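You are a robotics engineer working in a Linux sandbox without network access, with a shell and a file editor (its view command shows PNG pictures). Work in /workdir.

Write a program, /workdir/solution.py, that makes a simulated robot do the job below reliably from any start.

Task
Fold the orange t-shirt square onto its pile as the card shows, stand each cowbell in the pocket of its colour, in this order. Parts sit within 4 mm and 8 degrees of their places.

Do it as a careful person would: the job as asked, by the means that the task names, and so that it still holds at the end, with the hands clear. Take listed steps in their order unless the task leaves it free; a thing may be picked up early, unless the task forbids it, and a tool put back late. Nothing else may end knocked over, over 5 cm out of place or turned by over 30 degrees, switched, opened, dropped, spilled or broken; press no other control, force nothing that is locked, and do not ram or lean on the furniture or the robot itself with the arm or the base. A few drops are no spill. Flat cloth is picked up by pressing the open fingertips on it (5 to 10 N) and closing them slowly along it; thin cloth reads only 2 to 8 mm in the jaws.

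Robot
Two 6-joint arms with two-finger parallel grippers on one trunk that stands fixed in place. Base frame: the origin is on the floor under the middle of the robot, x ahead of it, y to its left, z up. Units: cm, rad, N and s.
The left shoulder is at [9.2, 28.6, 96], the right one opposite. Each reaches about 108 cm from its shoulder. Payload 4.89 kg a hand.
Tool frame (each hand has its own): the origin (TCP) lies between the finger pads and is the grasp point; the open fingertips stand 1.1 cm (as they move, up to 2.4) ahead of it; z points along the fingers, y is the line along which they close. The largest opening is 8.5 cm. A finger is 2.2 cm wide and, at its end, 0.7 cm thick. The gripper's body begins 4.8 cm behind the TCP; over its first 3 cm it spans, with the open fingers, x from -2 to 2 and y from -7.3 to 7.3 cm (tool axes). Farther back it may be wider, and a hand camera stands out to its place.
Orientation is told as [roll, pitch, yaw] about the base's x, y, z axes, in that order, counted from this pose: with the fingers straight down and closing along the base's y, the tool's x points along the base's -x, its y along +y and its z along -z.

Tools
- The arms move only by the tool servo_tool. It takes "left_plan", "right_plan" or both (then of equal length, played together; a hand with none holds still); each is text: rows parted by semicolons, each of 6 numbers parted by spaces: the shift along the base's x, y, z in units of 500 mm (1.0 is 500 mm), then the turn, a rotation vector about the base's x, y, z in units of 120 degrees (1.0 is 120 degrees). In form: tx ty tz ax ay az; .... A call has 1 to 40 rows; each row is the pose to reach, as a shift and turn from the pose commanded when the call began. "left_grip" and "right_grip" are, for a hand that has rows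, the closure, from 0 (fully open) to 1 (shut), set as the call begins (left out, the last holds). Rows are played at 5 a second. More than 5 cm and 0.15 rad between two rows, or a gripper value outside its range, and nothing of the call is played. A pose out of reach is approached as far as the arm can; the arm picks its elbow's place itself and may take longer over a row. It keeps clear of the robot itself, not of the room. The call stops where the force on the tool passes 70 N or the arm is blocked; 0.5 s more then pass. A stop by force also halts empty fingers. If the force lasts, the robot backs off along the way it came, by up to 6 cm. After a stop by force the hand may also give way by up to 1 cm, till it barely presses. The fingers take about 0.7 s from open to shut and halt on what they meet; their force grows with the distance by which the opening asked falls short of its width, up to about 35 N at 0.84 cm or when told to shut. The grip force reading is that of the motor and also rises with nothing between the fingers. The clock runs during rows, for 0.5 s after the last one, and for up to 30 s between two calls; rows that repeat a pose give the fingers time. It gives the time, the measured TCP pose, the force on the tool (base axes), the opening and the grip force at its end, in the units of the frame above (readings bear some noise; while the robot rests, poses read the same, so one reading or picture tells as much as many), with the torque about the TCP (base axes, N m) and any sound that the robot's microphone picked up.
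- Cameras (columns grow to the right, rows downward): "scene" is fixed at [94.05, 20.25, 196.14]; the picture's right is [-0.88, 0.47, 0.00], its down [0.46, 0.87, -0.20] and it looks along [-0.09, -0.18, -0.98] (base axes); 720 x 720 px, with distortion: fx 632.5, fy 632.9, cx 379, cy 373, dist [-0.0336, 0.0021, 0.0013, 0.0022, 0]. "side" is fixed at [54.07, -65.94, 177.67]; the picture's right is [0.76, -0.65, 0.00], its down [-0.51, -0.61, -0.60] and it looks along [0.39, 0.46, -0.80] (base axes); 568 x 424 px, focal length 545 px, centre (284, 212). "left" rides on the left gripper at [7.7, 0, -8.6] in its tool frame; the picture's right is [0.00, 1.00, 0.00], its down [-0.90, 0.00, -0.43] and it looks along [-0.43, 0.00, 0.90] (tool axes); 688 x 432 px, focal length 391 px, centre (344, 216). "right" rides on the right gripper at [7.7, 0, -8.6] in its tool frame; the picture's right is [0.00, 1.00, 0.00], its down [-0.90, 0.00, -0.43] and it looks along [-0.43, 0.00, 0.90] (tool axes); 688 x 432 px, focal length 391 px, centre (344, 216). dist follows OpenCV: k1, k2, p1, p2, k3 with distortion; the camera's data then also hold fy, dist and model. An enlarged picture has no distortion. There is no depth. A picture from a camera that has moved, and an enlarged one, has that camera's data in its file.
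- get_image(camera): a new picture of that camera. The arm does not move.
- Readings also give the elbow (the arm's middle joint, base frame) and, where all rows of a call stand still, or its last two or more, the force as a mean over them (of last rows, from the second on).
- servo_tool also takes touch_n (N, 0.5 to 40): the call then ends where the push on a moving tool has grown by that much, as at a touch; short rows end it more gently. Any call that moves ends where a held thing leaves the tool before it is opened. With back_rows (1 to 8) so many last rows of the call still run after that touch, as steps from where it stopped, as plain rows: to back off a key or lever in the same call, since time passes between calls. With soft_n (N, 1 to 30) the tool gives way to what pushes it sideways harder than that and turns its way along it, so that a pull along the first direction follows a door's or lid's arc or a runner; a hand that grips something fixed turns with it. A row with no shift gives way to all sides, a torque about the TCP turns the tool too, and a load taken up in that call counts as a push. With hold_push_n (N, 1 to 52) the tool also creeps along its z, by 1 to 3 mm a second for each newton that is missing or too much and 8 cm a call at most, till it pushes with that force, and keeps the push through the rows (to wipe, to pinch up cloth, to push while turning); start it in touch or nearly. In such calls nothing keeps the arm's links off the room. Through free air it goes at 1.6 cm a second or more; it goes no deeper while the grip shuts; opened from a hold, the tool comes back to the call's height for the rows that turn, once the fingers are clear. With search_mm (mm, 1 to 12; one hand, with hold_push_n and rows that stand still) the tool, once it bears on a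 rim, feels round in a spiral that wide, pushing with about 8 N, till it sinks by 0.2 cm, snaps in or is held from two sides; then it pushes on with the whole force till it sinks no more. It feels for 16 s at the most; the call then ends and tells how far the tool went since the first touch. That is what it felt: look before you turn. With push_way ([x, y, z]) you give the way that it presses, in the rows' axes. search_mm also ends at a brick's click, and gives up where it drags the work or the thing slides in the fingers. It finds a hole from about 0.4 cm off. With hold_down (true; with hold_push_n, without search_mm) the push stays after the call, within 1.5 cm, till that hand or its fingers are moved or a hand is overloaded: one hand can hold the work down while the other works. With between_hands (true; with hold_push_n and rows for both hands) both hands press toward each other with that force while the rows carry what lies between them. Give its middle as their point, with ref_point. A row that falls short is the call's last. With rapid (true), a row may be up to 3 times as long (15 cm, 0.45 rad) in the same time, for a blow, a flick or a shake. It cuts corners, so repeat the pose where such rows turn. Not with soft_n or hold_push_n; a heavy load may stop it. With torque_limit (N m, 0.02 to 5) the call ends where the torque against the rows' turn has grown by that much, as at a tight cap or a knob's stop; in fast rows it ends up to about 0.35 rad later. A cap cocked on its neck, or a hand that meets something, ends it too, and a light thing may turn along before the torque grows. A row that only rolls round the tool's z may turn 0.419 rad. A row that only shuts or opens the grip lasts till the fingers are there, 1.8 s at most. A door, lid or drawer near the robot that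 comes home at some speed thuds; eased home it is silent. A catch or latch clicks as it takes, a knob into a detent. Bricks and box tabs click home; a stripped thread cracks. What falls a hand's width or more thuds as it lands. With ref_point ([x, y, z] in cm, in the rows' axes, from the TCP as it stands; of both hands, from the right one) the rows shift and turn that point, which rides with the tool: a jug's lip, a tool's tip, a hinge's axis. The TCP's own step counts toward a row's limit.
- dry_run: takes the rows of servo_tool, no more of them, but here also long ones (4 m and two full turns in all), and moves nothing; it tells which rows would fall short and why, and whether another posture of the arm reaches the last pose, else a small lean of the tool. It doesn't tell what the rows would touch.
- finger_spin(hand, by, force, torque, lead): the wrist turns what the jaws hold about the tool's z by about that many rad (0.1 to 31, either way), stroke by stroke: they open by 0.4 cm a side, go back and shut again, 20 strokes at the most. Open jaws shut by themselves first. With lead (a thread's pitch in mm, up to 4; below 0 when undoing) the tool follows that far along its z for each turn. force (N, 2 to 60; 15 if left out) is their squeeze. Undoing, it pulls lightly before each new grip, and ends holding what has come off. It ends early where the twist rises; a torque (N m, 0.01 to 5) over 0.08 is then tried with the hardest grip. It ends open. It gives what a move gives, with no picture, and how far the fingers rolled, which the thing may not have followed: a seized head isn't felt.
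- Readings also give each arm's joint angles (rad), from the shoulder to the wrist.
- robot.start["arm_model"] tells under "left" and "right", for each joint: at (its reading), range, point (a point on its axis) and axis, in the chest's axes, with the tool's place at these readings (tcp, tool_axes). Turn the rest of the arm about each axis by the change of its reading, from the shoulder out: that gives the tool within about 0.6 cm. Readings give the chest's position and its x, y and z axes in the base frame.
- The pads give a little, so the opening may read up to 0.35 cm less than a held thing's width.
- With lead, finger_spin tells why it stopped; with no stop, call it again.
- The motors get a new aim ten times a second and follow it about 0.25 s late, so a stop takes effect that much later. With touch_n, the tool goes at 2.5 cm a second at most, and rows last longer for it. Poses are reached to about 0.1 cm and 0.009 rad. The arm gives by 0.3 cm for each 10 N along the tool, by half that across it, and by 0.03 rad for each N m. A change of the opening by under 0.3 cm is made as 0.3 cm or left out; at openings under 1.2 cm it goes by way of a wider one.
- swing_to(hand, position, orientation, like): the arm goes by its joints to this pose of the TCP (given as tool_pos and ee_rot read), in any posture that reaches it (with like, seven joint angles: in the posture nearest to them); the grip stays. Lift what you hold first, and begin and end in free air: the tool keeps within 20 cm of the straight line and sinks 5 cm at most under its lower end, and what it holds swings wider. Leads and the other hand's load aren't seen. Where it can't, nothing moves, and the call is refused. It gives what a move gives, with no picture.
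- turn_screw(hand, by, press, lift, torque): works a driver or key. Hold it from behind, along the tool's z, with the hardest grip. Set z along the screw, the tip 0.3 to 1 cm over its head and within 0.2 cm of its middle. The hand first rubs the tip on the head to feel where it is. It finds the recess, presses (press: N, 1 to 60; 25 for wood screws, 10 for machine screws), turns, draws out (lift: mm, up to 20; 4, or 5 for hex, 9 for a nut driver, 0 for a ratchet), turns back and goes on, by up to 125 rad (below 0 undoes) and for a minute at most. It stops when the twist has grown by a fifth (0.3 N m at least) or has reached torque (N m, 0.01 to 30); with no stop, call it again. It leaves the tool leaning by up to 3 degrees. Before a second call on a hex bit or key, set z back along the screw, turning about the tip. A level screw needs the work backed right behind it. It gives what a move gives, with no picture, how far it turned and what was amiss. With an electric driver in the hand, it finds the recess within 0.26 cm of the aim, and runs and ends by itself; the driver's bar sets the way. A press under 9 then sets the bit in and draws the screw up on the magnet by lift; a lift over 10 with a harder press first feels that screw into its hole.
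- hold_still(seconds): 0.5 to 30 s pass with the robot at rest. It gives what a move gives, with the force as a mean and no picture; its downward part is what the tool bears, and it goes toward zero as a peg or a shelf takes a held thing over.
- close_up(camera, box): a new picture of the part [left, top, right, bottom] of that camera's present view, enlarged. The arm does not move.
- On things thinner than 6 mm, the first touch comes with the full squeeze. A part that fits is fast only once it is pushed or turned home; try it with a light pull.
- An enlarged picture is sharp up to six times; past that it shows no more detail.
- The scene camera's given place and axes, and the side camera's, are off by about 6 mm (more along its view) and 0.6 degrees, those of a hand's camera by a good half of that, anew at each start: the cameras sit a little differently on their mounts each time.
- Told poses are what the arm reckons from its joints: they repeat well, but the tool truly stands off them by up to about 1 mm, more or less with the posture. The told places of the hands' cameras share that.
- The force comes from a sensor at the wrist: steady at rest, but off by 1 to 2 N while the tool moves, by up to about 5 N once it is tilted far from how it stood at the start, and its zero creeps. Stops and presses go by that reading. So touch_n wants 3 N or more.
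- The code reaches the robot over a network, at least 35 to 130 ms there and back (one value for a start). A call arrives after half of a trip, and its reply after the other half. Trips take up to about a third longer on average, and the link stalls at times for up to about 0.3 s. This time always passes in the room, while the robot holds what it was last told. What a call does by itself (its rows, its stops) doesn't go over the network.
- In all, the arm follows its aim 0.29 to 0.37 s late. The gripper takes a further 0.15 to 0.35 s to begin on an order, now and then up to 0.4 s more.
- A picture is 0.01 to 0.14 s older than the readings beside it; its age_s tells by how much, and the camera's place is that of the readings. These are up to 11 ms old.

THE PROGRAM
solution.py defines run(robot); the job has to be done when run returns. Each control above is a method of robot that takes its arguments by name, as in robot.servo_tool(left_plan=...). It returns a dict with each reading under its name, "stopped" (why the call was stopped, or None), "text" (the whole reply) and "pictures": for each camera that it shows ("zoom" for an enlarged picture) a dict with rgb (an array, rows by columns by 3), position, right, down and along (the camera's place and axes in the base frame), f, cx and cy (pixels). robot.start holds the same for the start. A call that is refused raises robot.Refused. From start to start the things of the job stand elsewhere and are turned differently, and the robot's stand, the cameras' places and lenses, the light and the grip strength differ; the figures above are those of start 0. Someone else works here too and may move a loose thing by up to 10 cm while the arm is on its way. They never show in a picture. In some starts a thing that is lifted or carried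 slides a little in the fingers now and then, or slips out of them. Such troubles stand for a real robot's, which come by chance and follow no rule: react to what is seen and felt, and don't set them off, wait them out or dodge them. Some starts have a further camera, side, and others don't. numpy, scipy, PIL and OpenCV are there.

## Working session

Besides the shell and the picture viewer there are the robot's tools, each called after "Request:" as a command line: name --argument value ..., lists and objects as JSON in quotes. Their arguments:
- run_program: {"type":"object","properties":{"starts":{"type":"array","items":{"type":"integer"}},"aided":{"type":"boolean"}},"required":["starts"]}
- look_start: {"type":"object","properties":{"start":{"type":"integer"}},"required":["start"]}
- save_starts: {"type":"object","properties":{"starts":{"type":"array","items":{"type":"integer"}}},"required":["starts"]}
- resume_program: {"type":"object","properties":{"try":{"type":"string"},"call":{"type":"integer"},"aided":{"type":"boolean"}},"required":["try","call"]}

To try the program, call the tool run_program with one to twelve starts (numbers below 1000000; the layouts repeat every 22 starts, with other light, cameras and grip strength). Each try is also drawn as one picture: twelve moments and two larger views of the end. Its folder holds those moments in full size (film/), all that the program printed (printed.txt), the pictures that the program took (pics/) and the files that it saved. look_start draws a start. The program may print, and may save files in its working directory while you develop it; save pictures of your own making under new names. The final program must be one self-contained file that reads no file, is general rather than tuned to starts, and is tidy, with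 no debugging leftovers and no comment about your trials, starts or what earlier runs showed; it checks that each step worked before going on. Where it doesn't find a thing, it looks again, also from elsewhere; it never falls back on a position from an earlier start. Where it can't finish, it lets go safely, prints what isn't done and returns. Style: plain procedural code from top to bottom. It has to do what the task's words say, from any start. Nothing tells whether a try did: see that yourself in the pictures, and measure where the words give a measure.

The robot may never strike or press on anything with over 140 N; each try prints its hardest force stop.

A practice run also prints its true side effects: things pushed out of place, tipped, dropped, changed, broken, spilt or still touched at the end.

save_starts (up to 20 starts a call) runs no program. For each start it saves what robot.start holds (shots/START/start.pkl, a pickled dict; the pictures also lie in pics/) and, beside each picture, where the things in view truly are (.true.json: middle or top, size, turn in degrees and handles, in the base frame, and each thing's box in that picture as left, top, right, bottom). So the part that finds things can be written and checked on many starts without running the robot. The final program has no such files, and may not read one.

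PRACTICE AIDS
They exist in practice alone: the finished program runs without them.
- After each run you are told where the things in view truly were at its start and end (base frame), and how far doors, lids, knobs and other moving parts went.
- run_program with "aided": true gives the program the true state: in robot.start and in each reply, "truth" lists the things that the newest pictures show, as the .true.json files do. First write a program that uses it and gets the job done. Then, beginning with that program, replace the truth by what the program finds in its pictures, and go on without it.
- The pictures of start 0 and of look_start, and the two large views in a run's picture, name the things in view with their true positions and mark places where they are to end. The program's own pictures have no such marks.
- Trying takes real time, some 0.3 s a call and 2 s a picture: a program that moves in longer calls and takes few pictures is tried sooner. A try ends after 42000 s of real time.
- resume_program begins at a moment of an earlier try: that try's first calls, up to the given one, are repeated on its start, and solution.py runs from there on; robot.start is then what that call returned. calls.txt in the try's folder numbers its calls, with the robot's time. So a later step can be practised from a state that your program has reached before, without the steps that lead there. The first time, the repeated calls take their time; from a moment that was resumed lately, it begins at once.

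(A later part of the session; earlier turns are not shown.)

```bash
cd /workdir && cat src/a_base.py && cat src/f_run.py
```

```text
"""Folds the orange t-shirt onto its pile, then stands each cowbell in its pocket.

All places are in the table's frame, in cm: the origin is the front left corner of
the top, x runs away from the robot, y to the left (so the table lies at y < 0) and
z up. Angles are in degrees. A pose is a pair of TCP position and rotation matrix.
"""
import itertools

import cv2
import numpy as np
from scipy.spatial.transform import Rotation

HANDS = ("left", "right")
SIDE = {"left": 1.0, "right": -1.0}
UP = np.array([0.0, 0.0, 1.0])
FINGERS_DOWN = np.diag([-1.0, 1.0, -1.0])
CAMERA_MOUNT = np.array([7.7, 0.0, -8.6])
OPEN = 8.5
TRAVEL_HEIGHT = 17.0
LEAST_REACH = 30.0
# Balls that cover the gripper's body, its fingers and the camera: x, y, z in the tool's frame, and radius.
GRIPPER_BALLS = np.array([(0, 4.7, -5.5, 2.6), (0, -4.7, -5.5, 2.6), (0, 3, 0, 1.8), (0, -3, 0, 1.8), (7.7, 0, -9.5, 2.8)])

TABLE_TOP = 74.0
TABLE_DEPTH, TABLE_WIDTH, TABLE_RIM = 68.0, 123.0, 1.8
BOARD_HALF = np.array([3.32, 13.5])
POCKET_PITCH, POCKET_FLOOR, POCKET_RIM = 5.4, 1.8, 2.4
FOLDED = np.array([22.0, 18.0])
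PILE_HEIGHT = 4.1
MOST_CARRIES = 10
COLOURS = ("gold", "silver", "red", "green", "blue")

# Colours as (log red/green, log blue/green), counted from those of the table top.
CHROMA = {"gold": (0.45, -1.25), "silver": (0.20, -0.15), "red": (1.40, -0.27), "green": (-0.55, -0.70),
          "blue": (-0.38, 0.48), "cloth": (0.82, -0.70), "wood": (0.52, -0.58)}

# What the program knows: the robot, its last reply, the table's frame, the commanded
# poses, each camera's corrections and the places of the things.
state = {}


class Trouble(Exception):
    """A step has failed in a way that the program cannot mend."""


# ---------------------------------------------------------------- geometry

def heading(angle):
    return np.array([np.cos(np.radians(angle)), np.sin(np.radians(angle))])


def bearing(vector):
    return np.degrees(np.arctan2(vector[1], vector[0]))


def wrap(angle, period=360.0):
    return (angle + period / 2) % period - period / 2


def unit(vector):
    return vector / max(np.linalg.norm(vector), 1e-9)


def about_z(angle):
    cos, sin = heading(angle)
    return np.array([[cos, -sin, 0.0], [sin, cos, 0.0], [0.0, 0.0, 1.0]])


def leaning(angle, toward):
    """The rotation that swings fingers pointing down by this angle toward a bearing."""
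    axis = np.array([*heading(toward - 90), 0.0])
    return Rotation.from_rotvec(axis * np.radians(angle)).as_matrix()


def grip_turn(yaw, lean=0.0):
    """Fingers closing across the bearing yaw and leaning toward it, so both tips stay level."""
    return leaning(lean, yaw) @ about_z(yaw) @ FINGERS_DOWN


def tips_ahead(width):
    """How far the fingertips stand ahead of the TCP at this opening."""
    return np.sqrt(32.5 - (width / 2 - 0.6) ** 2) - 3.27


def tips_at(place, height, turn, width=0.0):
    """The pose that has the fingertips at this place and height."""
    return np.array([place[0], place[1], height]) - turn[:, 2] * tips_ahead(width), turn


def tips_of(pose, width=0.0):
    return pose[0] + pose[1][:, 2] * tips_ahead(width)


def shifted(pose, shift):
    return pose[0] + shift, pose[1]


def carried(pose, start, end):
    """Where a pose gets to when it rides along from the pose start to the pose end."""
    turn = end[1] @ start[1].T
    return end[0] + turn @ (pose[0] - start[0]), turn @ pose[1]


def lean_of(turn):
    return np.degrees(np.arccos(np.clip(-turn[2, 2], -1, 1)))


def angle_between(pose, other):
    return np.degrees(Rotation.from_matrix(pose[1] @ other[1].T).magnitude())


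def pieces(corners, closed=False, length=0.3):
    """A line through these corners, cut into short pieces."""
    corners = np.array([*corners, *corners[:closed]], float)
    run = np.concatenate([[0], np.cumsum(np.linalg.norm(np.diff(corners, axis=0), axis=1))])
    marks = np.linspace(0, run[-1], int(run[-1] / length) + 2)
    points = np.stack([np.interp(marks, run, corners[:, i]) for i in range(3)], 1)
    return np.stack([points[:-1], points[1:]], 1)


def to_segment(points, start, end):
    """Distance of each point from a line segment."""
    along = end - start
    share = np.clip((points - start) @ along / max(along @ along, 1e-9), 0, 1)
    return np.linalg.norm(points - start - share[..., None] * along, axis=-1)


def to_rectangle(points, middle, yaw, half):
    """Distance of each point from a rectangle; negative inside."""
    local = np.abs((points - middle) @ np.stack([heading(yaw), heading(yaw + 90)], 1)) - half
    return np.linalg.norm(np.maximum(local, 0), axis=-1) + np.minimum(local.max(-1), 0)


# ---------------------------------------------------------------- the arms

def wrist_of(hand, pose):
    """Where the wrist is at a pose, counted from the shoulder."""
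    return pose[0] - 24.2 * pose[1][:, 2] - state["shoulder"][hand]


def posture(hand, pose):
    """The reach to spare (cm), the wrist's roll and the arm's bearing at a pose."""
    wrist, turn = wrist_of(hand, pose), pose[1]
    arm = bearing(wrist) + SIDE[hand] * np.degrees(np.arcsin(min(1, 13.4 / np.hypot(*wrist[:2]))))
    link = unit(np.cross(turn[:, 2], [*heading(arm + 90), 0]))
    joint = wrist - 10 * link
    spare = 81.65 - np.hypot(joint[:2] @ heading(arm), joint[2])
    return spare, bearing([-turn[:, 0] @ link, -turn[:, 1] @ link]), arm


def reaches(hand, pose, margin=1.0):
    """Whether the arm gets to a pose: not too far out, not rolled too far, and with the wrist clear of the shoulder."""
    spare, roll, _ = posture(hand, pose)
    return spare > margin and abs(roll) < 168 and np.hypot(*wrist_of(hand, pose)[:2]) > LEAST_REACH


def within_reach(hand, pose):
    """The pose, leaned about the fingertips as far as the arm needs it to be; if it is still too far out, drawn in."""
    tips = tips_of(pose)
    for _ in range(20):
        if np.hypot(*wrist_of(hand, pose)[:2]) < LEAST_REACH:
            pose = tips_at(tips, tips[2], leaning(2, bearing(-wrist_of(hand, pose))) @ pose[1])
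    stretched = leaning(60, bearing(tips - state["shoulder"][hand])) @ -UP
    axis = unit(np.cross(pose[1][:, 2], stretched))
    for angle in np.arange(0, np.arccos(min(1.0, pose[1][:, 2] @ stretched)) + 0.01, 0.035):
        leaned = tips_at(tips, tips[2], Rotation.from_rotvec(axis * angle).as_matrix() @ pose[1])
        spare = posture(hand, leaned)[0]
        if spare > 0.8:
            return leaned
    return shifted(leaned, 1.1 * (spare - 0.8) * np.append(heading(bearing(stretched)), 0))


def extra_lean(hand, pose):
    return angle_between(pose, within_reach(hand, pose))


def arm_balls(hand, pose):
    """Balls that cover an arm from the shoulder to the fingertips."""
    position, turn = pose
    shoulder, left = state["shoulder"][hand], np.array([*heading(posture(hand, pose)[2] + 90), 0])
    wrist = position - 24.2 * turn[:, 2]
    joint = wrist - 10 * unit(np.cross(turn[:, 2], left))
    chord = joint + 12.7 * SIDE[hand] * left - shoulder
    elbow = shoulder + chord / 2 + unit(np.cross(chord, left)) * np.sqrt(max(0, 40.85 ** 2 - chord @ chord / 4))
    links = pieces([elbow, shoulder + chord, joint, wrist, position - 8 * turn[:, 2]], length=2.0)[:, 1]
    upper = np.vstack([np.linspace(shoulder, elbow, 8) - 14 * SIDE[hand] * left, elbow - 7 * SIDE[hand] * left, elbow])
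    return np.vstack([np.insert(upper, 3, 6.0, 1), np.insert(links, 3, 4.5, 1),
                      np.column_stack([position + GRIPPER_BALLS[:, :3] @ turn.T, GRIPPER_BALLS[:, 3]])])


def arms_apart(poses):
    """The gap between the two arms when the hands have these poses."""
    left, right = (arm_balls(hand, poses[hand]) for hand in HANDS)
    return (np.linalg.norm(left[:, None, :3] - right[:, :3], axis=-1) - left[:, 3:] - right[:, 3]).min()


def least_gap(stations):
    return min(arms_apart({hand: within_reach(hand, station[hand]) for hand in HANDS}) for station in stations)


def unrolled(hand, pose):
    """A pose as position, lean vector and a yaw that is continuous over the wrist's range."""
    lean, toward = lean_of(pose[1]), bearing(pose[1][:, 2])
    yaw = bearing((leaning(lean, toward).T @ pose[1] @ FINGERS_DOWN)[:, 0])
    _, roll, arm = posture(hand, pose)
    return np.array([*pose[0], *(lean * heading(toward)), arm + roll + wrap(yaw - arm - roll)])


def rolled(numbers):
    lean = numbers[3:5]
    return numbers[:3], leaning(np.linalg.norm(lean), bearing(lean)) @ about_z(numbers[5]) @ FINGERS_DOWN


def measured(hand):
    reply = state["reply"]
    turn = Rotation.from_euler("xyz", reply[hand + "_ee_rot"]).as_matrix() @ FINGERS_DOWN
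    return state["axes"].T @ (reply[hand + "_tool_pos"] - state["origin"]), state["axes"].T @ turn


def opening(hand):
    return state["reply"][hand + "_gripper_width"]


def push_up(hand):
    return state["reply"][hand + "_contact_force"][2]


def tension():
    """How hard what both hands hold pulls them toward each other."""
    apart = state["axes"] @ unit(state["aim"]["left"][0] - state["aim"]["right"][0])
    return np.subtract(state["reply"]["right_contact_force"], state["reply"]["left_contact_force"]) @ apart / 2


def play(rows, widths=None, **options):
    """Plays poses row by row, for one hand or both. Tells whether they ran to their end."""
    for hand, width in (widths or {}).items():
        options[hand + "_grip"] = float(np.clip(1 - width / OPEN, 0, 1))
    for first in range(0, len(next(iter(rows.values()))), 40):
        for hand, poses in rows.items():
            position, turn = state["aim"][hand]
            options[hand + "_plan"] = "; ".join(
                " ".join("%.5f" % value for value in (
                    *state["axes"] @ (p - position) / 50,
                    *state["axes"] @ Rotation.from_matrix(r @ turn.T).as_rotvec() / np.radians(120)))
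                for p, r in poses[first:first + 40])
            state["aim"][hand] = poses[first:first + 40][-1]
        reply = state["reply"] = state["robot"].servo_tool(**options)
        astray = any(np.linalg.norm(measured(hand)[0] - state["aim"][hand][0]) > 1.5 for hand in rows)
        if reply["stopped"] or astray or "hold_push_n" in options:
            state["aim"].update({hand: measured(hand) for hand in rows})
            if reply["stopped"] or (astray and "hold_push_n" not in options):
                return False
    return True


def rows_through(stations, step):
    """Rows from the commanded poses through stations; each station holds a pose for each moving hand."""
    rows = {hand: [] for hand in stations[0]}
    here = {hand: unrolled(hand, state["aim"][hand]) for hand in rows}
    for station in stations:
        there = {hand: unrolled(hand, within_reach(hand, station[hand])) for hand in rows}
        gaps = [there[hand] - here[hand] for hand in rows]
        count = int(np.ceil(max(0.5, *(np.linalg.norm(gap[:3]) / step for gap in gaps),
                                *((np.linalg.norm(gap[3:5]) + abs(gap[5])) / 8.3 for gap in gaps))))
        for hand, gap in zip(rows, gaps):
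            rows[hand] += [rolled(here[hand] + gap * (k + 1) / count) for k in range(count)]
        here = there
    return rows


def move_through(stations, widths=None, step=4.5, hold=0, **options):
    """Takes one hand or both through stations, and holds the last one for so many rows."""
    return play({hand: poses + poses[-1:] * hold for hand, poses in rows_through(stations, step).items()}, widths, **options)


def move(hand, poses, **options):
    return move_through([{hand: pose} for pose in poses], **options)


def set_fingers(widths, rows=2):
    return play({hand: [state["aim"][hand]] * rows for hand in widths}, widths)


def raised(pose, height=TRAVEL_HEIGHT):
    return shifted(pose, UP * max(0.0, height - tips_of(pose)[2]))


def backed(pose, distance):
    return shifted(pose, -pose[1][:, 2] * distance)


def resting(hand):
    """A pose in front of the hand's own shoulder, clear of the other arm."""
    forward = bearing(state["axes"][0])
    return tips_at(state["shoulder"][hand][:2] + 44 * heading(forward + 12 * SIDE[hand]), 27, grip_turn(forward))


def nearer_hand(place):
    return min(HANDS, key=lambda hand: np.linalg.norm(place - state["shoulder"][hand][:2]) - 6 * SIDE[hand])


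def safe_route(start, end):
    """The stations between two pairs of poses that keep the arms apart: none, by turns, or drawn back toward rest."""
    def drawn_back(poses):
        return {hand: shifted(pose, 16 * unit(resting(hand)[0] - pose[0])) for hand, pose in poses.items()}

    def gap(route):
        rows = rows_through([start, *route, end], 3.0)
        return min(arms_apart(dict(zip(rows, pair))) for pair in zip(*rows.values()))

    rest = {hand: resting(hand) for hand in HANDS}
    routes = ([], [drawn_back(start)], [drawn_back(end)], *([dict(start, **{hand: end[hand]})] for hand in HANDS),
              [drawn_back(start), drawn_back(end)], *([dict(start, **{hand: rest[hand]}), dict(end, **{hand: rest[hand]})] for hand in HANDS), [rest])
    enough = min(5.0, arms_apart(state["aim"]) - 0.5, arms_apart(end) - 0.5)
    for route in routes:
        if gap(route) > enough:
            return route
    return max(routes, key=gap)


def travel(goals, widths=None, hold=1):
    """Takes empty hands to poses: up, across above all things, and down. A hand with no goal goes to rest.

    If the arms are held up, they move apart and try again by way of their resting poses.
    """
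    goals = {hand: goals.get(hand, resting(hand)) for hand in HANDS}
    for detour, height in (([], TRAVEL_HEIGHT), ([{hand: resting(hand) for hand in HANDS}], TRAVEL_HEIGHT - 6)):
        start = {hand: raised(pose) for hand, pose in state["aim"].items()}
        end = {hand: within_reach(hand, raised(pose, height)) for hand, pose in goals.items()}
        if widths and min(tips_of(pose)[2] for pose in state["aim"].values()) < 7:
            move_through([start])
        if move_through([start, *(detour or safe_route(start, end)), end, goals], widths, hold=hold):
            # A stop or a push leaves the robot's own aim a little off the one kept here; in free air the reading tells it.
            for hand in HANDS:
                if np.linalg.norm(measured(hand)[0] - state["aim"][hand][0]) > 0.25:
                    state["aim"][hand] = measured(hand)
            return
        move_through([{hand: shifted(pose, 8 * SIDE[hand] * state["axes"][1] + 6 * UP) for hand, pose in state["aim"].items()}])
    raise Trouble("an arm cannot get to where it is needed")


# ---------------------------------------------------------------- the job

def folding_frame(origin, inward):
    """The frame at a point of the table's edge. The hem goes to the side that the robot faces."""
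    mirror = -1 if wrap(bearing(state["axes"][0]) - inward) < -20 else 1
    return np.array([*origin, 0.0]), about_z(inward) * (1, mirror, 1)


def shoulders_in(frame):
    return [(state["shoulder"][hand] - frame[0]) @ frame[1][:, :2] for hand in hands_in(frame)]


def folding_strain(frame):
    """How far the shirt's corners lie beyond the arms' reach in a frame."""
    def beyond(shoulder, x, y, gain=0):
        """How far a place lies out of reach for a hand that gains so much by leaning along x."""
        return max(0.0, np.hypot(max(0, abs(x - shoulder[0]) - gain), y - shoulder[1]) - 91)

    hem, neck = shoulders_in(frame)
    collar = min(beyond(hem, 18, -21, 3) + beyond(neck, 4, 18, 12) + beyond(hem, 18, 18, 3),
                 1 + beyond(hem, 4, -21, 12) + beyond(neck, 18, 18, 7) + beyond(neck, 18, -21, 3))
    return beyond(neck, 27, 17, 9) + beyond(hem, 27, 21) / 2 + beyond(neck, 35, -9) / 3 + collar + abs(hem[1] + neck[1]) / 40


def likely_berth(frame):
    """About where the pile will be fetched to."""
    x, y, _ = table_point(frame, 11, 11)
    return np.array([max(15, x - 17), y - 27 - 3 * frame[1][1, 1]])


def choose_workplace():
    """The best folding frame, at the table's front edge or else at its left end, and the crease's distance from that edge."""
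    def cost(frame):
        """Besides the folding: the left arm's stretch to the fetched pile, and the room left for the board."""
        corners = box(likely_berth(frame), state["pile"][1], (12, 7), 0)[:2, :2]
        stretch = np.linalg.norm(corners - state["shoulder"]["left"][:2], axis=1).max()
        return folding_strain(frame) + max(0.0, stretch - 105) + max(0.0, frame[0][1] + 54) / 3 - frame[0][0] / 6

    frames = [folding_frame((0, y), 0) for y in np.arange(box(*state["pile"], 0)[:, 1].max() + 28, -29, 0.5)]
    frame = min(frames + [folding_frame((x, 0), -90) for x in range(36, 45)], key=cost)
    return frame, np.interp(min(x for x, _ in shoulders_in(frame)), (-79, -61, -59), (-1.5, 1.8, 2.6))


def lane(start, end, half_width):
    """The area that a thing sweeps when it is slid."""
    return (start + end) / 2, bearing(end - start), np.array([np.linalg.norm(end - start) / 2 + 12, half_width])


def fold_shirt():
    frame, front = choose_workplace()
    inward, handy = bearing(frame[1][:, 0]), np.array([max(12, frame[0][0] - 10), min(-24, frame[0][1] - 4)])
    clear_areas([(table_point(frame, 14, 0)[:2], inward, np.array([24, 25.5])),
                 lane(state["heap"].mean(0), handy, 14), lane(state["pile"][0], likely_berth(frame), 16)])
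    spread_shirt((frame[0], about_z(inward)), handy)
    lay_face_down(frame, front)
    fold_far_side(frame, front)
    fold_in_half(frame)
    put_on_pile(frame)


def begin(robot):
    state.clear()
    state.update(robot=robot, reply=robot.start, tint={}, mount={}, bells={}, seated=set(), astray=set(),
                 carries=dict.fromkeys(COLOURS, 0))


def run(robot):
    begin(robot)
    steps = [("finding the things", first_survey), ("folding the shirt onto its pile", fold_shirt),
             ("putting the board back", put_board_back), ("standing the cowbells in their pockets", seat_bells)]
    try:
        while steps:
            steps[0][1]()
            del steps[0]
    except Exception as trouble:
        print("Stopped, because %s. Not done: %s." % (trouble, "; ".join(name for name, _ in steps)))
    try:
        shut = [hand for hand in HANDS if opening(hand) < 2.5]
        if shut:
            let_go(shut)
        travel({})
    except (Trouble, robot.Refused) as trouble:
        print("The arms are not back at rest, because %s." % trouble)
```

```bash
cd /workdir && cat src/d_things.py
```

```text
# ---------------------------------------------------------------- room for the hand

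def slab(middle, yaw, half, height):
    """Points all over a level rectangle."""
    local = np.stack(np.meshgrid(*[np.linspace(-size, size, int(2 * size) + 2) for size in half]), -1).reshape(-1, 2)
    return np.column_stack([local @ about_z(yaw)[:2, :2].T + middle, np.full(len(local), height)])


def obstacles(without):
    """Points on all things on the table but one."""
    bell = np.vstack([BELL_BODY[::2], (BELL_BODY[:24:2] + BELL_BODY[24:48:2]) / 2, BELL_LOOP])
    parts = [bell @ pose[1].T + pose[0] for colour, pose in state["bells"].items() if colour != without]
    parts.append(slab(*state["pile"], PILE_HEIGHT + 2.5))
    if without != "board":
        parts += [slab(*state["board"], BOARD_HALF, height) for height in (1.2, POCKET_RIM)]
    if "heap" in state:
        middle = state["heap"].mean(0)
        parts += [np.insert(middle + (state["heap"][::2] - middle) * size, 2, height, 1)
                  for size, height in ((1.3, 0.8), (1.0, 3.0), (0.8, 6.0))]
    return np.vstack(parts)


def hand_boxes(width):
    """Middles and half sizes of boxes round the pads, the links, the body, the wrist and the camera."""
    ahead = tips_ahead(width)
    return (np.array([(0, 0, ahead - 1.9), (0, 0, ahead - 5.5), (0, 0, -6.4), (0, 0, -18), (7.0, 0, -9.5)]),
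            np.array([(1.1, width / 2 + 0.75, 1.9), (1.4, width / 2 + 2.5, 1.7), (2.0, 5.6 + width / 5, 1.6),
                      (4.2, 4.4, 10), (2.8, 3.0, 2.2)]))


def over_table(pose, width):
    middles, halves = hand_boxes(width)
    return (pose[0][2] + middles @ pose[1][2] - halves @ np.abs(pose[1][2])).min()


def has_room(hand, pose, width, points, spare=1.0):
    """Whether the hand reaches a pose and touches neither the table nor any of the points there."""
    if lean_of(pose[1]) > 58 or over_table(pose, width) < 0.15 or not reaches(hand, pose, spare):
        return False
    middles, halves = hand_boxes(width)
    local = (points[np.linalg.norm(points - pose[0], axis=1) < 22] - pose[0]) @ pose[1]
    return np.linalg.norm(np.maximum(np.abs(local[:, None] - middles) - halves, 0), axis=-1).min(initial=9) > 0.4


def awkwardness(hand, pose):
    """A cost for a pose: rolled far, near the end of the reach or over on the other arm's side."""
    spare, roll, _ = posture(hand, pose)
    return max(0, abs(roll) - 60) / 20 + max(0, 6 - spare) / 2 + 3 * (hand != nearer_hand(pose[0][:2]))


# ---------------------------------------------------------------- carrying bells

def bell_grasps(pose):
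    """Ways to hold a bell, the best first, as hand, pose and the bell's width between the fingers."""
    if stands(pose):
        yaw = bearing(pose[1][:, 0])
        kinds = [(yaw + turn, lean, along, (2.5, 3.6)[turn % 180 > 0], 4 * (turn % 180 > 0) + abs(lean) / 6 + 3 * (along > 3))
                 for turn in (0, 90, 180, 270) for lean in (0, 14, -14, 26, -26, 36) for along in (2.7, 3.6)]
    else:
        mouth = bearing(-pose[1][:, 2])
        kinds = [(mouth + turn, lean, 2.4, (3.6, 2.5)[rest_of(pose) - 1], cost) for turn, lean, cost in (
            (0, 38, 0), (180, -52, 0), (0, 0, 5), (180, 0, 5), (0, 20, 8), (180, 25, 8), (180, 37, 10))]
    found = []
    for yaw, lean, along, width, cost in kinds:
        turn, point = grip_turn(yaw, lean), pose[0] + along * pose[1][:, 2]
        grasp = tips_at(point, point[2], turn, width - 0.4)
        lowest = POCKET_RIM + 0.5 if floor_of(pose) > 1 else 0.3
        grasp = backed(grasp, -1.0 + max(0.0, lowest - over_table(backed(grasp, -1.0), 2.5)) / -turn[2, 2])
        found += [(cost + awkwardness(hand, grasp), hand, grasp, width) for hand in HANDS if reaches(hand, grasp)]
    return [way[1:] for way in sorted(found, key=lambda way: way[0])]


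def plan_carry(colour, goals):
    """The hand, its grasp, the bell's width and the first of the goals that it can be taken to, or None."""
    pose, points = state["bells"][colour], obstacles(colour)
    for hand, grasp, width in bell_grasps(pose) if state["carries"][colour] < MOST_CARRIES else []:
        if has_room(hand, grasp, width + 1.6, points) and reaches(hand, backed(grasp, 8)):
            for goal in goals:
                there = carried(grasp, pose, goal)
                if has_room(hand, there, width + 1.1, points) and reaches(hand, shifted(there, UP * 8)):
                    return hand, grasp, width, goal
    return None


def pick_bell(colour, goals):
    """Looks at a bell from just above and takes it. Returns the plan for it, or None if it isn't in the hand.

    A bell that has gone astray may lean or lie askew; it is then taken as it was seen from two sides.
    """
    hand, grasp, width, _ = plan_carry(colour, goals)
    travel({hand: backed(grasp, 8)}, {hand: OPEN})
    shot, old = take(hand), state["bells"][colour]
    score, pose = fit_bell(shot, bell_place(old), 3.0, floor_of(old), rest_of(old))
    if score > 0.36 and rest_of(pose) == rest_of(old):
        state["bells"][colour] = pose
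    elif colour not in state["astray"]:
        return None
    plan = plan_carry(colour, goals)
    if plan is None:
        return None
    hand, grasp, width, goal = plan
    if angle_between(grasp, state["aim"][hand]) > 17 or hand != shot["camera"]:
        travel({hand: backed(grasp, 8)})
    move(hand, [backed(grasp, 6)], widths={hand: width + 1.6}, hold=2)
    if move(hand, [grasp], step=0.5, hold=1, touch_n=6):
        set_fingers({hand: 0.0}, 4)
        if width - 1.4 < opening(hand) < width + 0.2:
            state["aim"][hand] = measured(hand)
            return hand, measured(hand), width, goal
    let_go_of_bell(hand, width)
    return None


def let_go_of_bell(hand, width):
    set_fingers({hand: width + 1.1}, 3)
    move(hand, [backed(state["aim"][hand], 5), raised(backed(state["aim"][hand], 5))], step=3)


def low_route(colour, start, end):
    """Places from start to end and the heights for a bell there: of a few routes over the table, the lowest.

    The hand clears the things beside the route, and the bell those under it, even if it slides down to its loop.
    """
    points = obstacles(colour)
    offsets = [np.zeros(2)] + [7 * heading(state["board"][1] + turn) for turn in range(0, 360, 90)]
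    routes = []
    for out, back in itertools.product(offsets, offsets):
        places = pieces(np.insert([start, start + out, end + back, end], 2, 0, 1), length=1.8)[:, 1, :2]
        gaps = np.linalg.norm(places[:, None] - points[:, :2], axis=-1)
        heights = np.pad(np.max(np.where(gaps < 3.5, points[:, 2] + 3.0, points[:, 2] * (gaps < 11) - 3.5), 1).clip(1.7), 1, "edge")
        heights = np.max([heights[:-2], heights[1:-1], heights[2:]], 0)
        routes.append((np.sum(heights ** 2 + 60 * ~on_table(places, 2.5)), places, heights))
    return min(routes, key=lambda route: route[0])[1:]


def carry_way(hand, colour, grasp, goal):
    """The hand's poses that lift a bell, turn it early and take it to just above its goal; it has never far to fall."""
    pose = state["bells"][colour]
    places, heights = low_route(colour, bell_place(pose), bell_place(goal))
    first, last = unrolled(hand, grasp), unrolled(hand, carried(grasp, pose, goal))
    shares = np.minimum(1, np.arange(len(places) + 1) / max(1, len(places) - 4))
    way = []
    for place, height, share in zip([bell_place(pose), *places], [heights[0], *heights], shares):
        holder = rolled(first + (last - first) * share)
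        bell = carried(pose, grasp, holder)
        lowest = bell[0][2] + (np.vstack([BELL_BODY, BELL_LOOP]) @ bell[1][2]).min()
        way.append(shifted(holder, np.append(place - bell_place(bell), height - lowest)))
    return way


def lower_bell(hand, pose, depth=0.7):
    """Lowers the held bell till it touches, to this depth below the pose at most. Returns how far above the pose it stops."""
    if move(hand, [shifted(pose, UP * 1.2)] * 2, step=0.5, touch_n=6):
        move(hand, [shifted(pose, -UP * depth)], step=0.2, touch_n=4)
    return measured(hand)[0][2] - pose[0][2]


def held_bell(shot, hand, expected):
    """The pose of the bell in the hand, which may have slid or swung between the pads, or None if it isn't seen there."""
    position, turn = measured(hand)
    shifts = (grid(1.2, 0.05)[:, [0, 2, 1]] * (1, 1, 1.15) + (0, 0, 0.6)) @ turn.T
    best = (0.3, None)
    for swing in range(-30, 31, 2):
        swung = Rotation.from_rotvec(turn[:, 1] * np.radians(swing)).as_matrix()
        pose = carried(expected, (position, turn), (position, swung @ turn))
        scores = edge_match(shot, bell_outline(shot, pose), shifts) - 0.15 * np.abs(shifts @ turn[:, 0]) - 0.002 * abs(swing)
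        if scores.max() > best[0]:
            best = scores.max(), shifted(pose, shifts[scores.argmax()])
    return best[1]


def carry_bell(colour, goals, into_pocket=False):
    """Takes a bell to the first of the goals that it can get to. Tells whether it was set down there."""
    plan = pick_bell(colour, goals)
    state["carries"][colour] += 1
    state["seated"].discard(colour)
    state["astray"].add(colour)
    if plan is None:
        return False
    hand, grasp, width, goal = plan
    pose, grip = state["bells"][colour], opening(hand)
    way = carry_way(hand, colour, grasp, goal)
    arrived = move(hand, way, step=2.5, hold=1) and opening(hand) > grip - 0.3
    if arrived and not into_pocket:
        done = abs(lower_bell(hand, carried(grasp, pose, goal), 2.5)) < 0.6
    else:
        done = arrived and seat_held_bell(hand, colour, carried(pose, grasp, measured(hand)), goal)
        passed = np.argmin([np.linalg.norm(station[0] - state["aim"][hand][0]) for station in way])
        if not done and opening(hand) > 0.2:
            if move(hand, [shifted(station, UP * 2) for station in [state["aim"][hand], *way[passed::-1]]], step=2.5):
                lower_bell(hand, grasp, 2.5)
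    if done:
        state["astray"].remove(colour)
        state["bells"][colour] = goal
    let_go_of_bell(hand, width)
    return done


def seat_held_bell(hand, colour, expected, goal):
    """Measures the held bell and the board in one picture, then feels the bell into its pocket."""
    shot, grip = take(hand), opening(hand)
    board, held = fit_board(shot, state["board"], 0.8), held_bell(shot, hand, expected)
    if board is None or held is None:
        return False
    note_board(shot, board)
    yaw = state["board"][1] + 180 * (goal[1][:2, 0] @ heading(state["board"][1]) < 0)
    goal = pocket_pose(colour)[0], about_z(yaw)
    state["aim"][hand] = measured(hand)
    there = carried(measured(hand), held, goal)
    for attempt in range(20):
        gap = lower_bell(hand, shifted(there, np.append(0.11 * np.sqrt(attempt) * heading(137.5 * attempt), 0)))
        if not -0.55 < gap < 1.0 or opening(hand) < grip - 0.3:
            return False
        if gap < 0.25:
            return True
        move(hand, [shifted(state["aim"][hand], UP * 0.7)])
    return False


def gap_to(areas, places):
    return np.min([to_rectangle(places, *area) for area in areas], axis=0)


def free_spots(colour, keep_off, near):
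    """Places to set a bell down outside some areas: those near a place and with room round them first."""
    places = grid(28.5, 1.5)[:, :2] + (31.5, -29.5)
    points = obstacles(colour)
    room = np.min(np.linalg.norm(places[:, None] - points[points[:, 2] < 2, :2], axis=-1), 1)
    reach = np.min([np.linalg.norm(places - state["shoulder"][hand][:2], axis=1) for hand in HANDS], 0)
    good = on_table(places, 3.0) & (room > 3.2) & (gap_to([(*state["board"], BOARD_HALF), *keep_off], places) > 3.2)
    cost = np.linalg.norm(places - near, axis=1) + 3 * np.maximum(0, 7 - room) + 2 * np.maximum(0, np.abs(reach - 70) - 16)
    return places[good][np.argsort(cost[good])][:40]


def set_aside(colour, keep_off, near=None):
    """Stands a bell on a free spot, or turns a lying one so that it can be stood up next. Tells whether there is a way to."""
    pose, points = state["bells"][colour], obstacles(colour)
    spots = free_spots(colour, keep_off, bell_place(pose) if near is None else near)
    yaw = bearing(pose[1][:, 2 * (rest_of(pose) == 2)])
    turns = (0, 30, -30, 60, -60, 90, -90, 120, -120, 150, -150, 180)
    goals = [bell_pose(spot, yaw + turn) for spot in spots for turn in turns]
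    if not stands(pose) and not plan_carry(colour, goals):
        inward = bearing(state["shoulder"][nearer_hand(bell_place(pose))][:2] - bell_place(pose))
        goals = [bell_pose(spot, inward + turn, 0.0, rest_of(pose)) for spot in spots[::2] for turn in turns[:5]]
        goals = [goal for goal in goals if any(
            grasp[1][:, 2] @ goal[1][:, 2] < -0.5 and reaches(hand, backed(grasp, 8), 3) and has_room(hand, grasp, OPEN, points)
            for hand, grasp, _ in bell_grasps(goal))]
    if not plan_carry(colour, goals):
        return False
    carry_bell(colour, goals)
    return True


def free_bell(colour, keep_off, near=None):
    """Sets a bell aside, or else a neighbour that hems it in, or else drags it into the open. Tells whether any of that can be done."""
    pose = state["bells"][colour]
    gaps = {other: np.linalg.norm(bell_place(there) - bell_place(pose)) for other, there in state["bells"].items() if other != colour}
    around = bell_place(pose), 0.0, np.full(2, 7.0)
    return (set_aside(colour, keep_off, near)
            or any(set_aside(other, [*keep_off, around]) for other in sorted(gaps, key=gaps.get) if gaps[other] < 8)
            or not stands(pose) and floor_of(pose) < 1 and drag_bell(colour))


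def drag_bell(colour):
    """Presses shut fingertips on a lying bell and draws it away from what hems it in. Tells whether there is room for that."""
    pose, points = state["bells"][colour], obstacles(colour)
    place = bell_place(pose) - 0.7 * pose[1][:2, 2]
    spots = [spot for spot in free_spots(colour, [], place) if np.linalg.norm(spot - place) > 3.5]
    presses = [(hand, within_reach(hand, tips_at(place, pose[0][2] + 2.2, grip_turn(yaw)))) for hand in HANDS for yaw in range(0, 360, 30)]
    presses = [(hand, press) for hand, press in presses if has_room(hand, press, 0.0, points, 0.5)]
    if not spots or not presses or state["carries"][colour] >= MOST_CARRIES:
        return False
    state["carries"][colour] += 1
    state["astray"].add(colour)
    spot = max(spots, key=lambda spot: min(3.0, to_segment(points[:, :2], place + 1.5 * unit(spot - place), spot).min()))
    hand, press = min(presses, key=lambda way: awkwardness(*way) + lean_of(way[1][1]) / 5)
    travel({hand: shifted(press, UP * 5)}, {hand: 0.0}, hold=3)
    if not move(hand, [press, shifted(press, -UP * 2)], step=0.5, touch_n=4):
        here = state["aim"][hand]
        move(hand, [here] * 3 + [shifted(here, np.append(spot - place, 0))], step=1, hold_push_n=4, push_way=[0, 0, -1])
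    move(hand, [raised(state["aim"][hand])], step=2)
    return True


# ---------------------------------------------------------------- sliding the board

def board_way(start, end):
    return [(start[0] + (end[0] - start[0]) * share, start[1] + (end[1] - start[1]) * share) for share in np.linspace(0, 1, 9)]


def swept(start, end, offset):
    """The areas that the board, and a hand that holds it this far from its middle, pass over."""
    way = board_way(start, end)
    return ([(*board, BOARD_HALF) for board in way]
            + [(middle + offset * heading(yaw + 90), yaw, np.array([6.6, 1.5])) for middle, yaw in way])


def plan_slide(goal):
    """The hand, the offset of its grasp and its poses for sliding the board to a goal: past the fewest bells."""
    bells = np.array([bell_place(pose) for pose in state["bells"].values()])
    plans = []
    for offset in (0, 2.7, -2.7, 5.4, -5.4, 8.1, -8.1, 10.8, -10.8):
        hits = np.sum(gap_to(swept(state["board"], goal, offset), bells) < 2.4)
        for hand, side, lean in ((hand, side, lean) for hand in HANDS for side in (90, -90) for lean in (0, 18, 32)):
            poses = [tips_at(middle + offset * heading(yaw + 90), 0.5 + 0.018 * lean, grip_turn(yaw + side, lean), 6.6)
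                     for middle, yaw in board_way(state["board"], goal)]
            if all(reaches(hand, pose) and over_table(pose, OPEN - 0.5) > 0.15 for pose in poses[::4]):
                cost = 10 * hits + abs(offset) / 3 + lean / 6 + max(awkwardness(hand, pose) for pose in poses[::4])
                plans.append((cost, hand, offset, poses))
    return min(plans, key=lambda plan: plan[0])[1:] if plans else None


def slide_board(goal):
    """Looks at the board from just above, takes it across its width and slides it along the table."""
    hand, _, poses = plan_slide(goal)
    travel({hand: backed(poses[0], 14)}, {hand: OPEN})
    shot = take(hand)
    board = fit_board(shot, state["board"], 1.0)
    if board is None:
        return
    note_board(shot, board)
    hand, _, poses = plan_slide(goal)
    travel({hand: backed(poses[0], 7)}, {hand: OPEN - 0.5})
    if move(hand, poses[:1], step=0.5, touch_n=6):
        set_fingers({hand: 6.0}, 3)
        if opening(hand) > 6.15:
            move(hand, poses, step=1.5, hold=1)
    set_fingers({hand: OPEN - 0.5}, 3)
    move(hand, [backed(state["aim"][hand], 7)])


def board_refuge(areas):
    """The place outside some areas to which the board is slid with the least ado."""
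    middle, yaw = state["board"]
    shifts = grid(40, 1.0)[:, :2]
    shifts = shifts[on_table(middle + shifts, 4.0) & (middle[1] + shifts[:, 1] > -46)]
    bells = np.array([bell_place(pose) for pose in state["bells"].values()])
    staying = bells[gap_to(areas, bells) > 3.0]
    reach = np.min([np.linalg.norm(middle + shifts - state["shoulder"][hand][:2], axis=1) for hand in HANDS], 0)
    choices = []
    for turn in range(-90, 91, 10):
        rim = pieces(box(middle, yaw + turn, BOARD_HALF, 0), True, 2.0)[:, 0, :2] + shifts[:, None]
        overhang = np.maximum(rim[..., 1].max(1), -3 * rim[..., 0].min(1)).clip(0)
        hits = np.zeros((len(shifts), len(staying)), bool)
        for share in np.linspace(0, 1, 6):
            hits |= to_rectangle(staying - share * shifts[:, None], middle, yaw + share * turn, BOARD_HALF) < 2.4
        cost = np.linalg.norm(shifts, axis=1) + abs(turn) / 4 + 8 * hits.sum(1) + 1.5 * overhang + 2 * (reach - 88).clip(0)
        cost[(gap_to(areas, rim).min(1) < 0.7) | (overhang > 2.0)] = np.inf
        choices += [(cost[index], middle + shifts[index], yaw + turn) for index in np.argsort(cost)[:40:13] if np.isfinite(cost[index])]
    for _, *goal in sorted(choices, key=lambda choice: choice[0]):
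        if plan_slide(goal) is not None:
            return goal
    raise Trouble("there is no room on the table to fold the shirt")


def arrange(goal_of_board, keep_off):
    """Slides the board to where the function goal_of_board says, and takes the bells out of its way and the areas."""
    for _ in range(16):
        goal, areas = goal_of_board(), []
        if goal is not None:
            plan = plan_slide(goal)
            if plan is None:
                raise Trouble("the board is out of reach")
            areas = swept(state["board"], goal, plan[1])
        blocking = [colour for colour, pose in state["bells"].items()
                    if areas and gap_to(areas, bell_place(pose)) < 2.4 or keep_off and gap_to(keep_off, bell_place(pose)) < 2.6]
        if blocking:
            if not any(free_bell(colour, areas + keep_off) for colour in blocking):
                raise Trouble("a cowbell is in the way and cannot be moved")
        elif goal is not None:
            slide_board(goal)
        else:
            return
        survey()
    raise Trouble("the board and the cowbells don't get to their places")


def clear_areas(areas):
    def refuge():
        inside = gap_to(areas, slab(*state["board"], BOARD_HALF, 0)[:, :2]).min() < -0.3
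        return board_refuge(areas) if inside else None

    arrange(refuge, areas)


def put_board_back(slack=1.5):
    """Looks the things over, and slides the board to where it stood at first if it is off by more than the slack."""
    def home():
        middle, yaw = state["board's home"]
        astray = np.linalg.norm(middle - state["board"][0]) > slack or abs(yaw - state["board"][1]) > 5 * slack
        return (middle, yaw) if astray else None

    survey()
    arrange(home, [])


# ---------------------------------------------------------------- the bells into their pockets

def check_pockets():
    """Looks at the board from close by. Tells whether all bells stand in their pockets, and notes those that don't."""
    middle, yaw = state["board"]
    outward = bearing(middle - state["shoulder"][nearer_hand(middle)][:2])
    shot = look(middle, 34, 12, outward + wrap(yaw - outward, 180))
    board = fit_board(shot, state["board"], 1.0)
    if board is None:
        return False
    note_board(shot, board)
    for colour in COLOURS:
        goal = pocket_pose(colour)
        score, pose = fit_bell(shot, bell_place(goal), 1.0, POCKET_FLOOR)
        off, turned = np.linalg.norm(pose[0] - goal[0]), abs(wrap(bearing(pose[1][:, 0]) - board[1], 180))
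        if score < 0.35 or not stands(pose) or off > 0.4 or turned > 9 or not shows_bell(shot, pose, colour):
            state["seated"].remove(colour)
            state["astray"].add(colour)
    return len(state["seated"]) == len(COLOURS)


def pocket_goals(colour):
    pocket = pocket_pose(colour)
    return [pocket, (pocket[0], about_z(180) @ pocket[1])]


def advance_bells():
    """Stands a fallen bell up, or else seats one, or else moves one that can't be seated from where it is. Tells whether it tried any."""
    waiting = sorted(set(state["bells"]) - state["seated"], key=lambda colour: (colour not in state["astray"], COLOURS.index(colour)))
    upright = [colour for colour in waiting if stands(state["bells"][colour])]
    if any(free_bell(colour, [], state["board"][0]) for colour in waiting if colour not in upright):
        return True
    for colour in upright:
        if plan_carry(colour, pocket_goals(colour)):
            if carry_bell(colour, pocket_goals(colour), into_pocket=True):
                state["seated"].add(colour)
            return True
    return any(free_bell(colour, [], state["board"][0]) for colour in upright)


def seat_bells():
    idle = 0
    while idle < 2:
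        idle += not advance_bells()
        if len(state["seated"]) == len(COLOURS) and check_pockets():
            return
        put_board_back(4.0)
    raise Trouble("these cowbells cannot be found, taken or seated: " + ", ".join(sorted(set(COLOURS) - state["seated"])))
```

```bash
cd /workdir && grep -n -E 'STOP' runs/024_start1796/log.txt | cut -c1-220; cat src/x_log.py; cat src/x_full.py; cat build.sh
```

```text
12:012 lower_bell<carry_bell<set_aside t=33.4 real=67 STOP stopped in row 9 (left hand): the force on the too  | l [34.5, -14.6, 1.7] F[0.0, -0.8, 1.5] w2.33 g27
28:024 lower_bell<carry_bell<set_aside t=61.4 real=130 STOP stopped in row 9 (left hand): the force on the too  | l [40.5, -20.5, 1.7] F[-1.1, -0.6, 0.4] w2.35 g27
42:034 carry_bell<set_aside<free_bell t=88.2 real=188 STOP stopped in row 20 (left hand): the force on the to  | l [34.6, -37.5, 4.3] F[-1.6, -0.7, 3.2] w0.41 g24
43:035 carry_bell<set_aside<free_bell t=91.4 real=199 STOP stopped in row 13 (left hand): the held thing left  | l [16.1, -37.6, 5.9] F[-0.2, -0.1, -0.3] w0.00 g19
61:051 lower_bell<carry_bell<set_aside t=128.7 real=290 STOP stopped in row 8 (left hand): the force on the too  | l [42.0, -37.0, 1.7] F[-0.7, -0.5, 1.0] w2.35 g27
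77:063 lower_bell<carry_bell<set_aside t=159.8 real=372 STOP stopped in row 7 (left hand): the force on the too  | l [21.0, -43.3, 3.6] F[-0.8, -0.4, 0.7] w1.85 g26
96:079 lower_bell<carry_bell<set_aside t=198.0 real=473 STOP stopped in row 9 (left hand): the force on the too  | l [42.0, -45.9, 1.7] F[-0.8, -0.4, 0.2] w2.35 g27
108:089 slide_board<arrange<clear_areas t=221.2 real=535 STOP stopped in row 13 (left hand): the force on the to  | l [16.0, -20.8, 2.3] F[-0.2, -0.7, 1.0] w8.04 g1
127:112 press_and_slide<spread_shirt<fold_shirt t=276.6 real=827 STOP stopped in row 16 (left hand): the force on the to  | l [20.5, -62.3, 1.0] F[-0.8, -0.6, 3.1] w8.52 g0
175:154 press_and_slide<fetch_pile<put_on_pile t=417.0 real=3303 STOP stopped in row 10 (left hand): the force on the to  | l [19.7, -85.3, 3.8] F[-0.8, -0.3, 0.0] w8.52 g0
230:207 lower_bell<seat_held_bell<carry_bell t=548.8 real=4300 STOP stopped in row 8 (left hand): the force on the too  | l [16.0, -31.3, 3.6] F[-0.8, -0.5, 0.1] w2.35 g27
246:222 lower_bell<seat_held_bell<carry_bell t=582.5 real=4373 STOP stopped in row 9 (left hand): the force on the too  | l [16.2, -25.9, 3.5] F[-0.6, 0.1, -0.2] w2.35 g27
262:237 lower_bell<seat_held_bell<carry_bell t=615.9 real=4446 STOP stopped in row 3 (left hand): the force on the too  | l [15.6, -20.6, 5.0] F[-0.5, -0.1, 0.1] w2.11 g27
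265:239 lower_bell<carry_bell<advance_bells t=623.4 real=4467 STOP stopped in row 8 (left hand): the force on the too  | l [42.0, -37.2, 3.2] F[-0.5, 0.2, 1.3] w2.11 g27
285:260 lower_bell<seat_held_bell<carry_bell t=667.7 real=4598 STOP stopped in row 9 (left hand): the force on the too  | l [15.7, -20.5, 3.5] F[-0.7, -0.2, 1.6] w2.35 g27
301:275 lower_bell<seat_held_bell<carry_bell t=699.0 real=4690 STOP stopped in row 9 (left hand): the force on the too  | l [15.2, -15.2, 3.7] F[-1.4, -0.3, -0.2] w2.40 g27
318:291 lower_bell<seat_held_bell<carry_bell t=737.6 real=4809 STOP stopped in row 9 (left hand): the force on the too  | l [15.7, -9.8, 3.6] F[-0.8, -0.3, 0.1] w2.35 g27

def wrap_log(name, show):
    f = globals()[name]
    def wrapped(*a, **k):
        r = f(*a, **k)
        try: show(r, *a, **k)
        except Exception as e: log('showfail', name, repr(e))
        return r
    globals()[name] = wrapped
def tb(c):
    try: return true(c + ' cowbell')
    except KeyError: return np.full(3, np.nan), 0, 0
wrap_log('survey', lambda r, *a: log('SURVEY board', state['board'][0], state['board'][1], *['%s%s%s' % (c[:3], np.round(bell_place(p), 1).tolist(), '' if stands(p) else ' LYING%d' % rest_of(p)) for c, p in state['bells'].items()], 'seated', len(state['seated'])))
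wrap_log('choose_workplace', lambda r: log('WORKPLACE', r[0][0], np.linalg.det(r[0][1]), r[1], 'pile', *state['pile'], TUNE))
wrap_log('carry_bell', lambda r, c, *a, **k: log('CARRIED', c, r, k))
wrap_log('lower_bell', lambda r, *a: log('LOWER', r))
wrap_log('pick_bell', lambda r, c, g: log('PICK', c, None if r is None else (r[0], round(lean_of(r[1][1])), r[2], np.round(bell_place(r[3]), 1).tolist())))
def show_held(r, shot, hand, exp):
    if r is None: return log('HELD none')
    c = min(COLOURS, key=lambda c: np.linalg.norm(tb(c)[0] - r[0] - 2.9 * UP)); t = tb(c); R = measured(hand)[1]
    log('HELD', c, 'fit-exp', (r[0] - exp[0]) @ R, 'swing', np.degrees(Rotation.from_matrix(R.T @ r[1] @ exp[1].T @ R).as_rotvec()[1]), 'true-exp', (t[0] - exp[0] - 2.9 * exp[1][:, 2]) @ R, 'tilt', t[2],
        'true-fit', (t[0] - r[0] - 2.9 * r[1][:, 2]) @ R, 'board true-fit', (true('prize board')[0][:2] - state['board'][0]) @ R[:2] if 'prize board' in DEV['truth'] else '')
wrap_log('held_bell', show_held)
wrap_log('check_pockets', lambda r: log('CHECK', r, sorted(state['seated'])))

def shirt_truth():
    t = DEV['truth'].get('orange t-shirt')
    return '' if t is None else str({k: np.round(tf(v) if np.ndim(v) == 1 and len(v) == 3 and k != 'size' else [tf(q) for q in v] if np.ndim(v) == 2 else v, 1).tolist() for k, v in t.items() if k not in ('name', 'box') and not isinstance(v, (str, dict))})
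def shirt_size():
    t = DEV['truth'].get('orange t-shirt')
    return '' if t is None else str(t.get('size'))
def pile_truth():
    return ' '.join('%s %s %.0f' % (n, np.round(true(n)[0], 1).tolist(), wrap(true(n)[1] + 90, 180)) for n in ('pile0', 'pile1') if n in DEV['truth'])
def keep_marks(r, grasps, widths):
    if r and DEV['shots']: DEV['shots'][-1].setdefault('marks', []).extend([(h, np.array(grasps[h][0])[:2], r[h][1], widths[h]) for h in r]); pickle.dump(DEV['shots'], open('shots.pkl', 'wb'))
wrap_log('pinch_poses', keep_marks)
wrap_log('pinch', lambda r, grasps, widths: log('PINCH', callers(), r, *['%s %s lean %.0f w%.2f' % (h[0], np.round(g[0], 1).tolist(), lean_of(state['aim'][h][1]), opening(h)) for h, g in grasps.items()]))
def keep_outline(r, *a, **k):
    DEV['shots'][-1]['outline'] = r; DEV['shots'][-1]['args'] = a[1:]; pickle.dump(DEV['shots'], open('shots.pkl', 'wb'))
wrap_log('shirt_outline', keep_outline)
wrap_log('look_at_shirt', lambda r, *a, **k: log('SHIRT', callers(), 'x', r[:, 0].min(), r[:, 0].max(), 'y', r[:, 1].min(), r[:, 1].max(), 'area', cv2.contourArea(r.astype(np.float32)), 'rect', *rectangle_of(r), 'TRUE', shirt_size()))
wrap_log('find_pile', lambda r, *a: log('PILE', *state['pile'], pile_truth()))
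def keep_stack(r): DEV['stack'] = r
wrap_log('stack_outline', keep_stack)
def show_over(r):
    middle, yaw, half = state['pile']; local = (DEV['stack'] - middle) @ about_z(yaw)[:2, :2]
    log('OVERHANG', np.concatenate([local.max(0) - half, -local.min(0) - half]), 'at', (r[1] - middle) @ about_z(yaw)[:2, :2], pile_truth(), shirt_truth())
wrap_log('overhang', show_over)
wrap_log('fetch_pile', lambda r, goal: log('FETCHED', goal, *state['pile'], pile_truth()))
wrap_log('push_pile_back', lambda r, goal: log('PUSHED', goal, *state['pile'], pile_truth(), shirt_truth()))
wrap_log('stack_outline', lambda r: log('STACK', *rectangle_of(r, state['pile'][1]), pile_truth()))
wrap_log('examine_bell', lambda r, c, p: log('EXAMINED', c, bell_place(r), 'rest', rest_of(r), 'floor', floor_of(r), 'true', *tb(c)))
wrap_log('free_bell', lambda r, c, *a: log('FREE', c, r))
wrap_log('see_packet', lambda r, *a: log('PACKET', *state['packet']))
wrap_log('pile_berth', lambda r, *a: log('BERTH', r))
wrap_log('choose_grips', lambda r, *a: 'lift_onto_pile' in [f.name for f in traceback.extract_stack()] and log('GRIPS', r[0], *['%s %s lean %d cam %d' % (h[0], np.round(p, 1).tolist(), lean_of(t) * -np.sign(t[1, 2]) * SIDE[h], bearing(t[:, 0])) for h, (p, t) in r[1].items()]))
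wrap_log('tension', lambda r: log('TENSION', r))
wrap_log('drag_bell', lambda r, c: log('DRAGBELL', c, r))
wrap_log('set_aside', lambda r, c, *a: log('ASIDE', c, r))

VAR = {}
def peek(place, yaw, hand=None, distance=36, slant=58):
    DEV['tag'] = 'peek'
    try: look(place, distance, slant, yaw, hand)
    except Trouble: log('peek failed')
    DEV['tag'] = None
def after(name, fn):
    f = globals()[name]
    def wrapped(*a): r = f(*a); fn(r, *a); return r
    globals()[name] = wrapped
def snap(*cams):
    DEV['tag'] = 'snap'
    for c in cams:
        if c in state['robot'].start['pictures']: take(c)
    DEV['tag'] = None
def in_(name): return name in [f.name for f in traceback.extract_stack()]
after('put_on_pile', lambda r, frame: peek(state['pile'][0], None, 'right', 34, 50))
run_core = run
def run(robot):
    TUNE.update(VAR.get(which(), {}))
    try: run_core(Proxy(robot))
    except Exception: log(traceback.format_exc())
    log('END', pile_truth(), shirt_truth())
#!/bin/bash
cd /workdir; CORE="src/a_base.py src/b_see.py src/c_find.py src/d_things.py src/e_shirt.py src/f_run.py"
if [ "$1" = final ]; then cat $CORE > solution.py; else cat $CORE src/z_dev.py src/x_log.py src/$1.py > solution.py; fi
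python3 -m py_compile solution.py && wc -l solution.py
```

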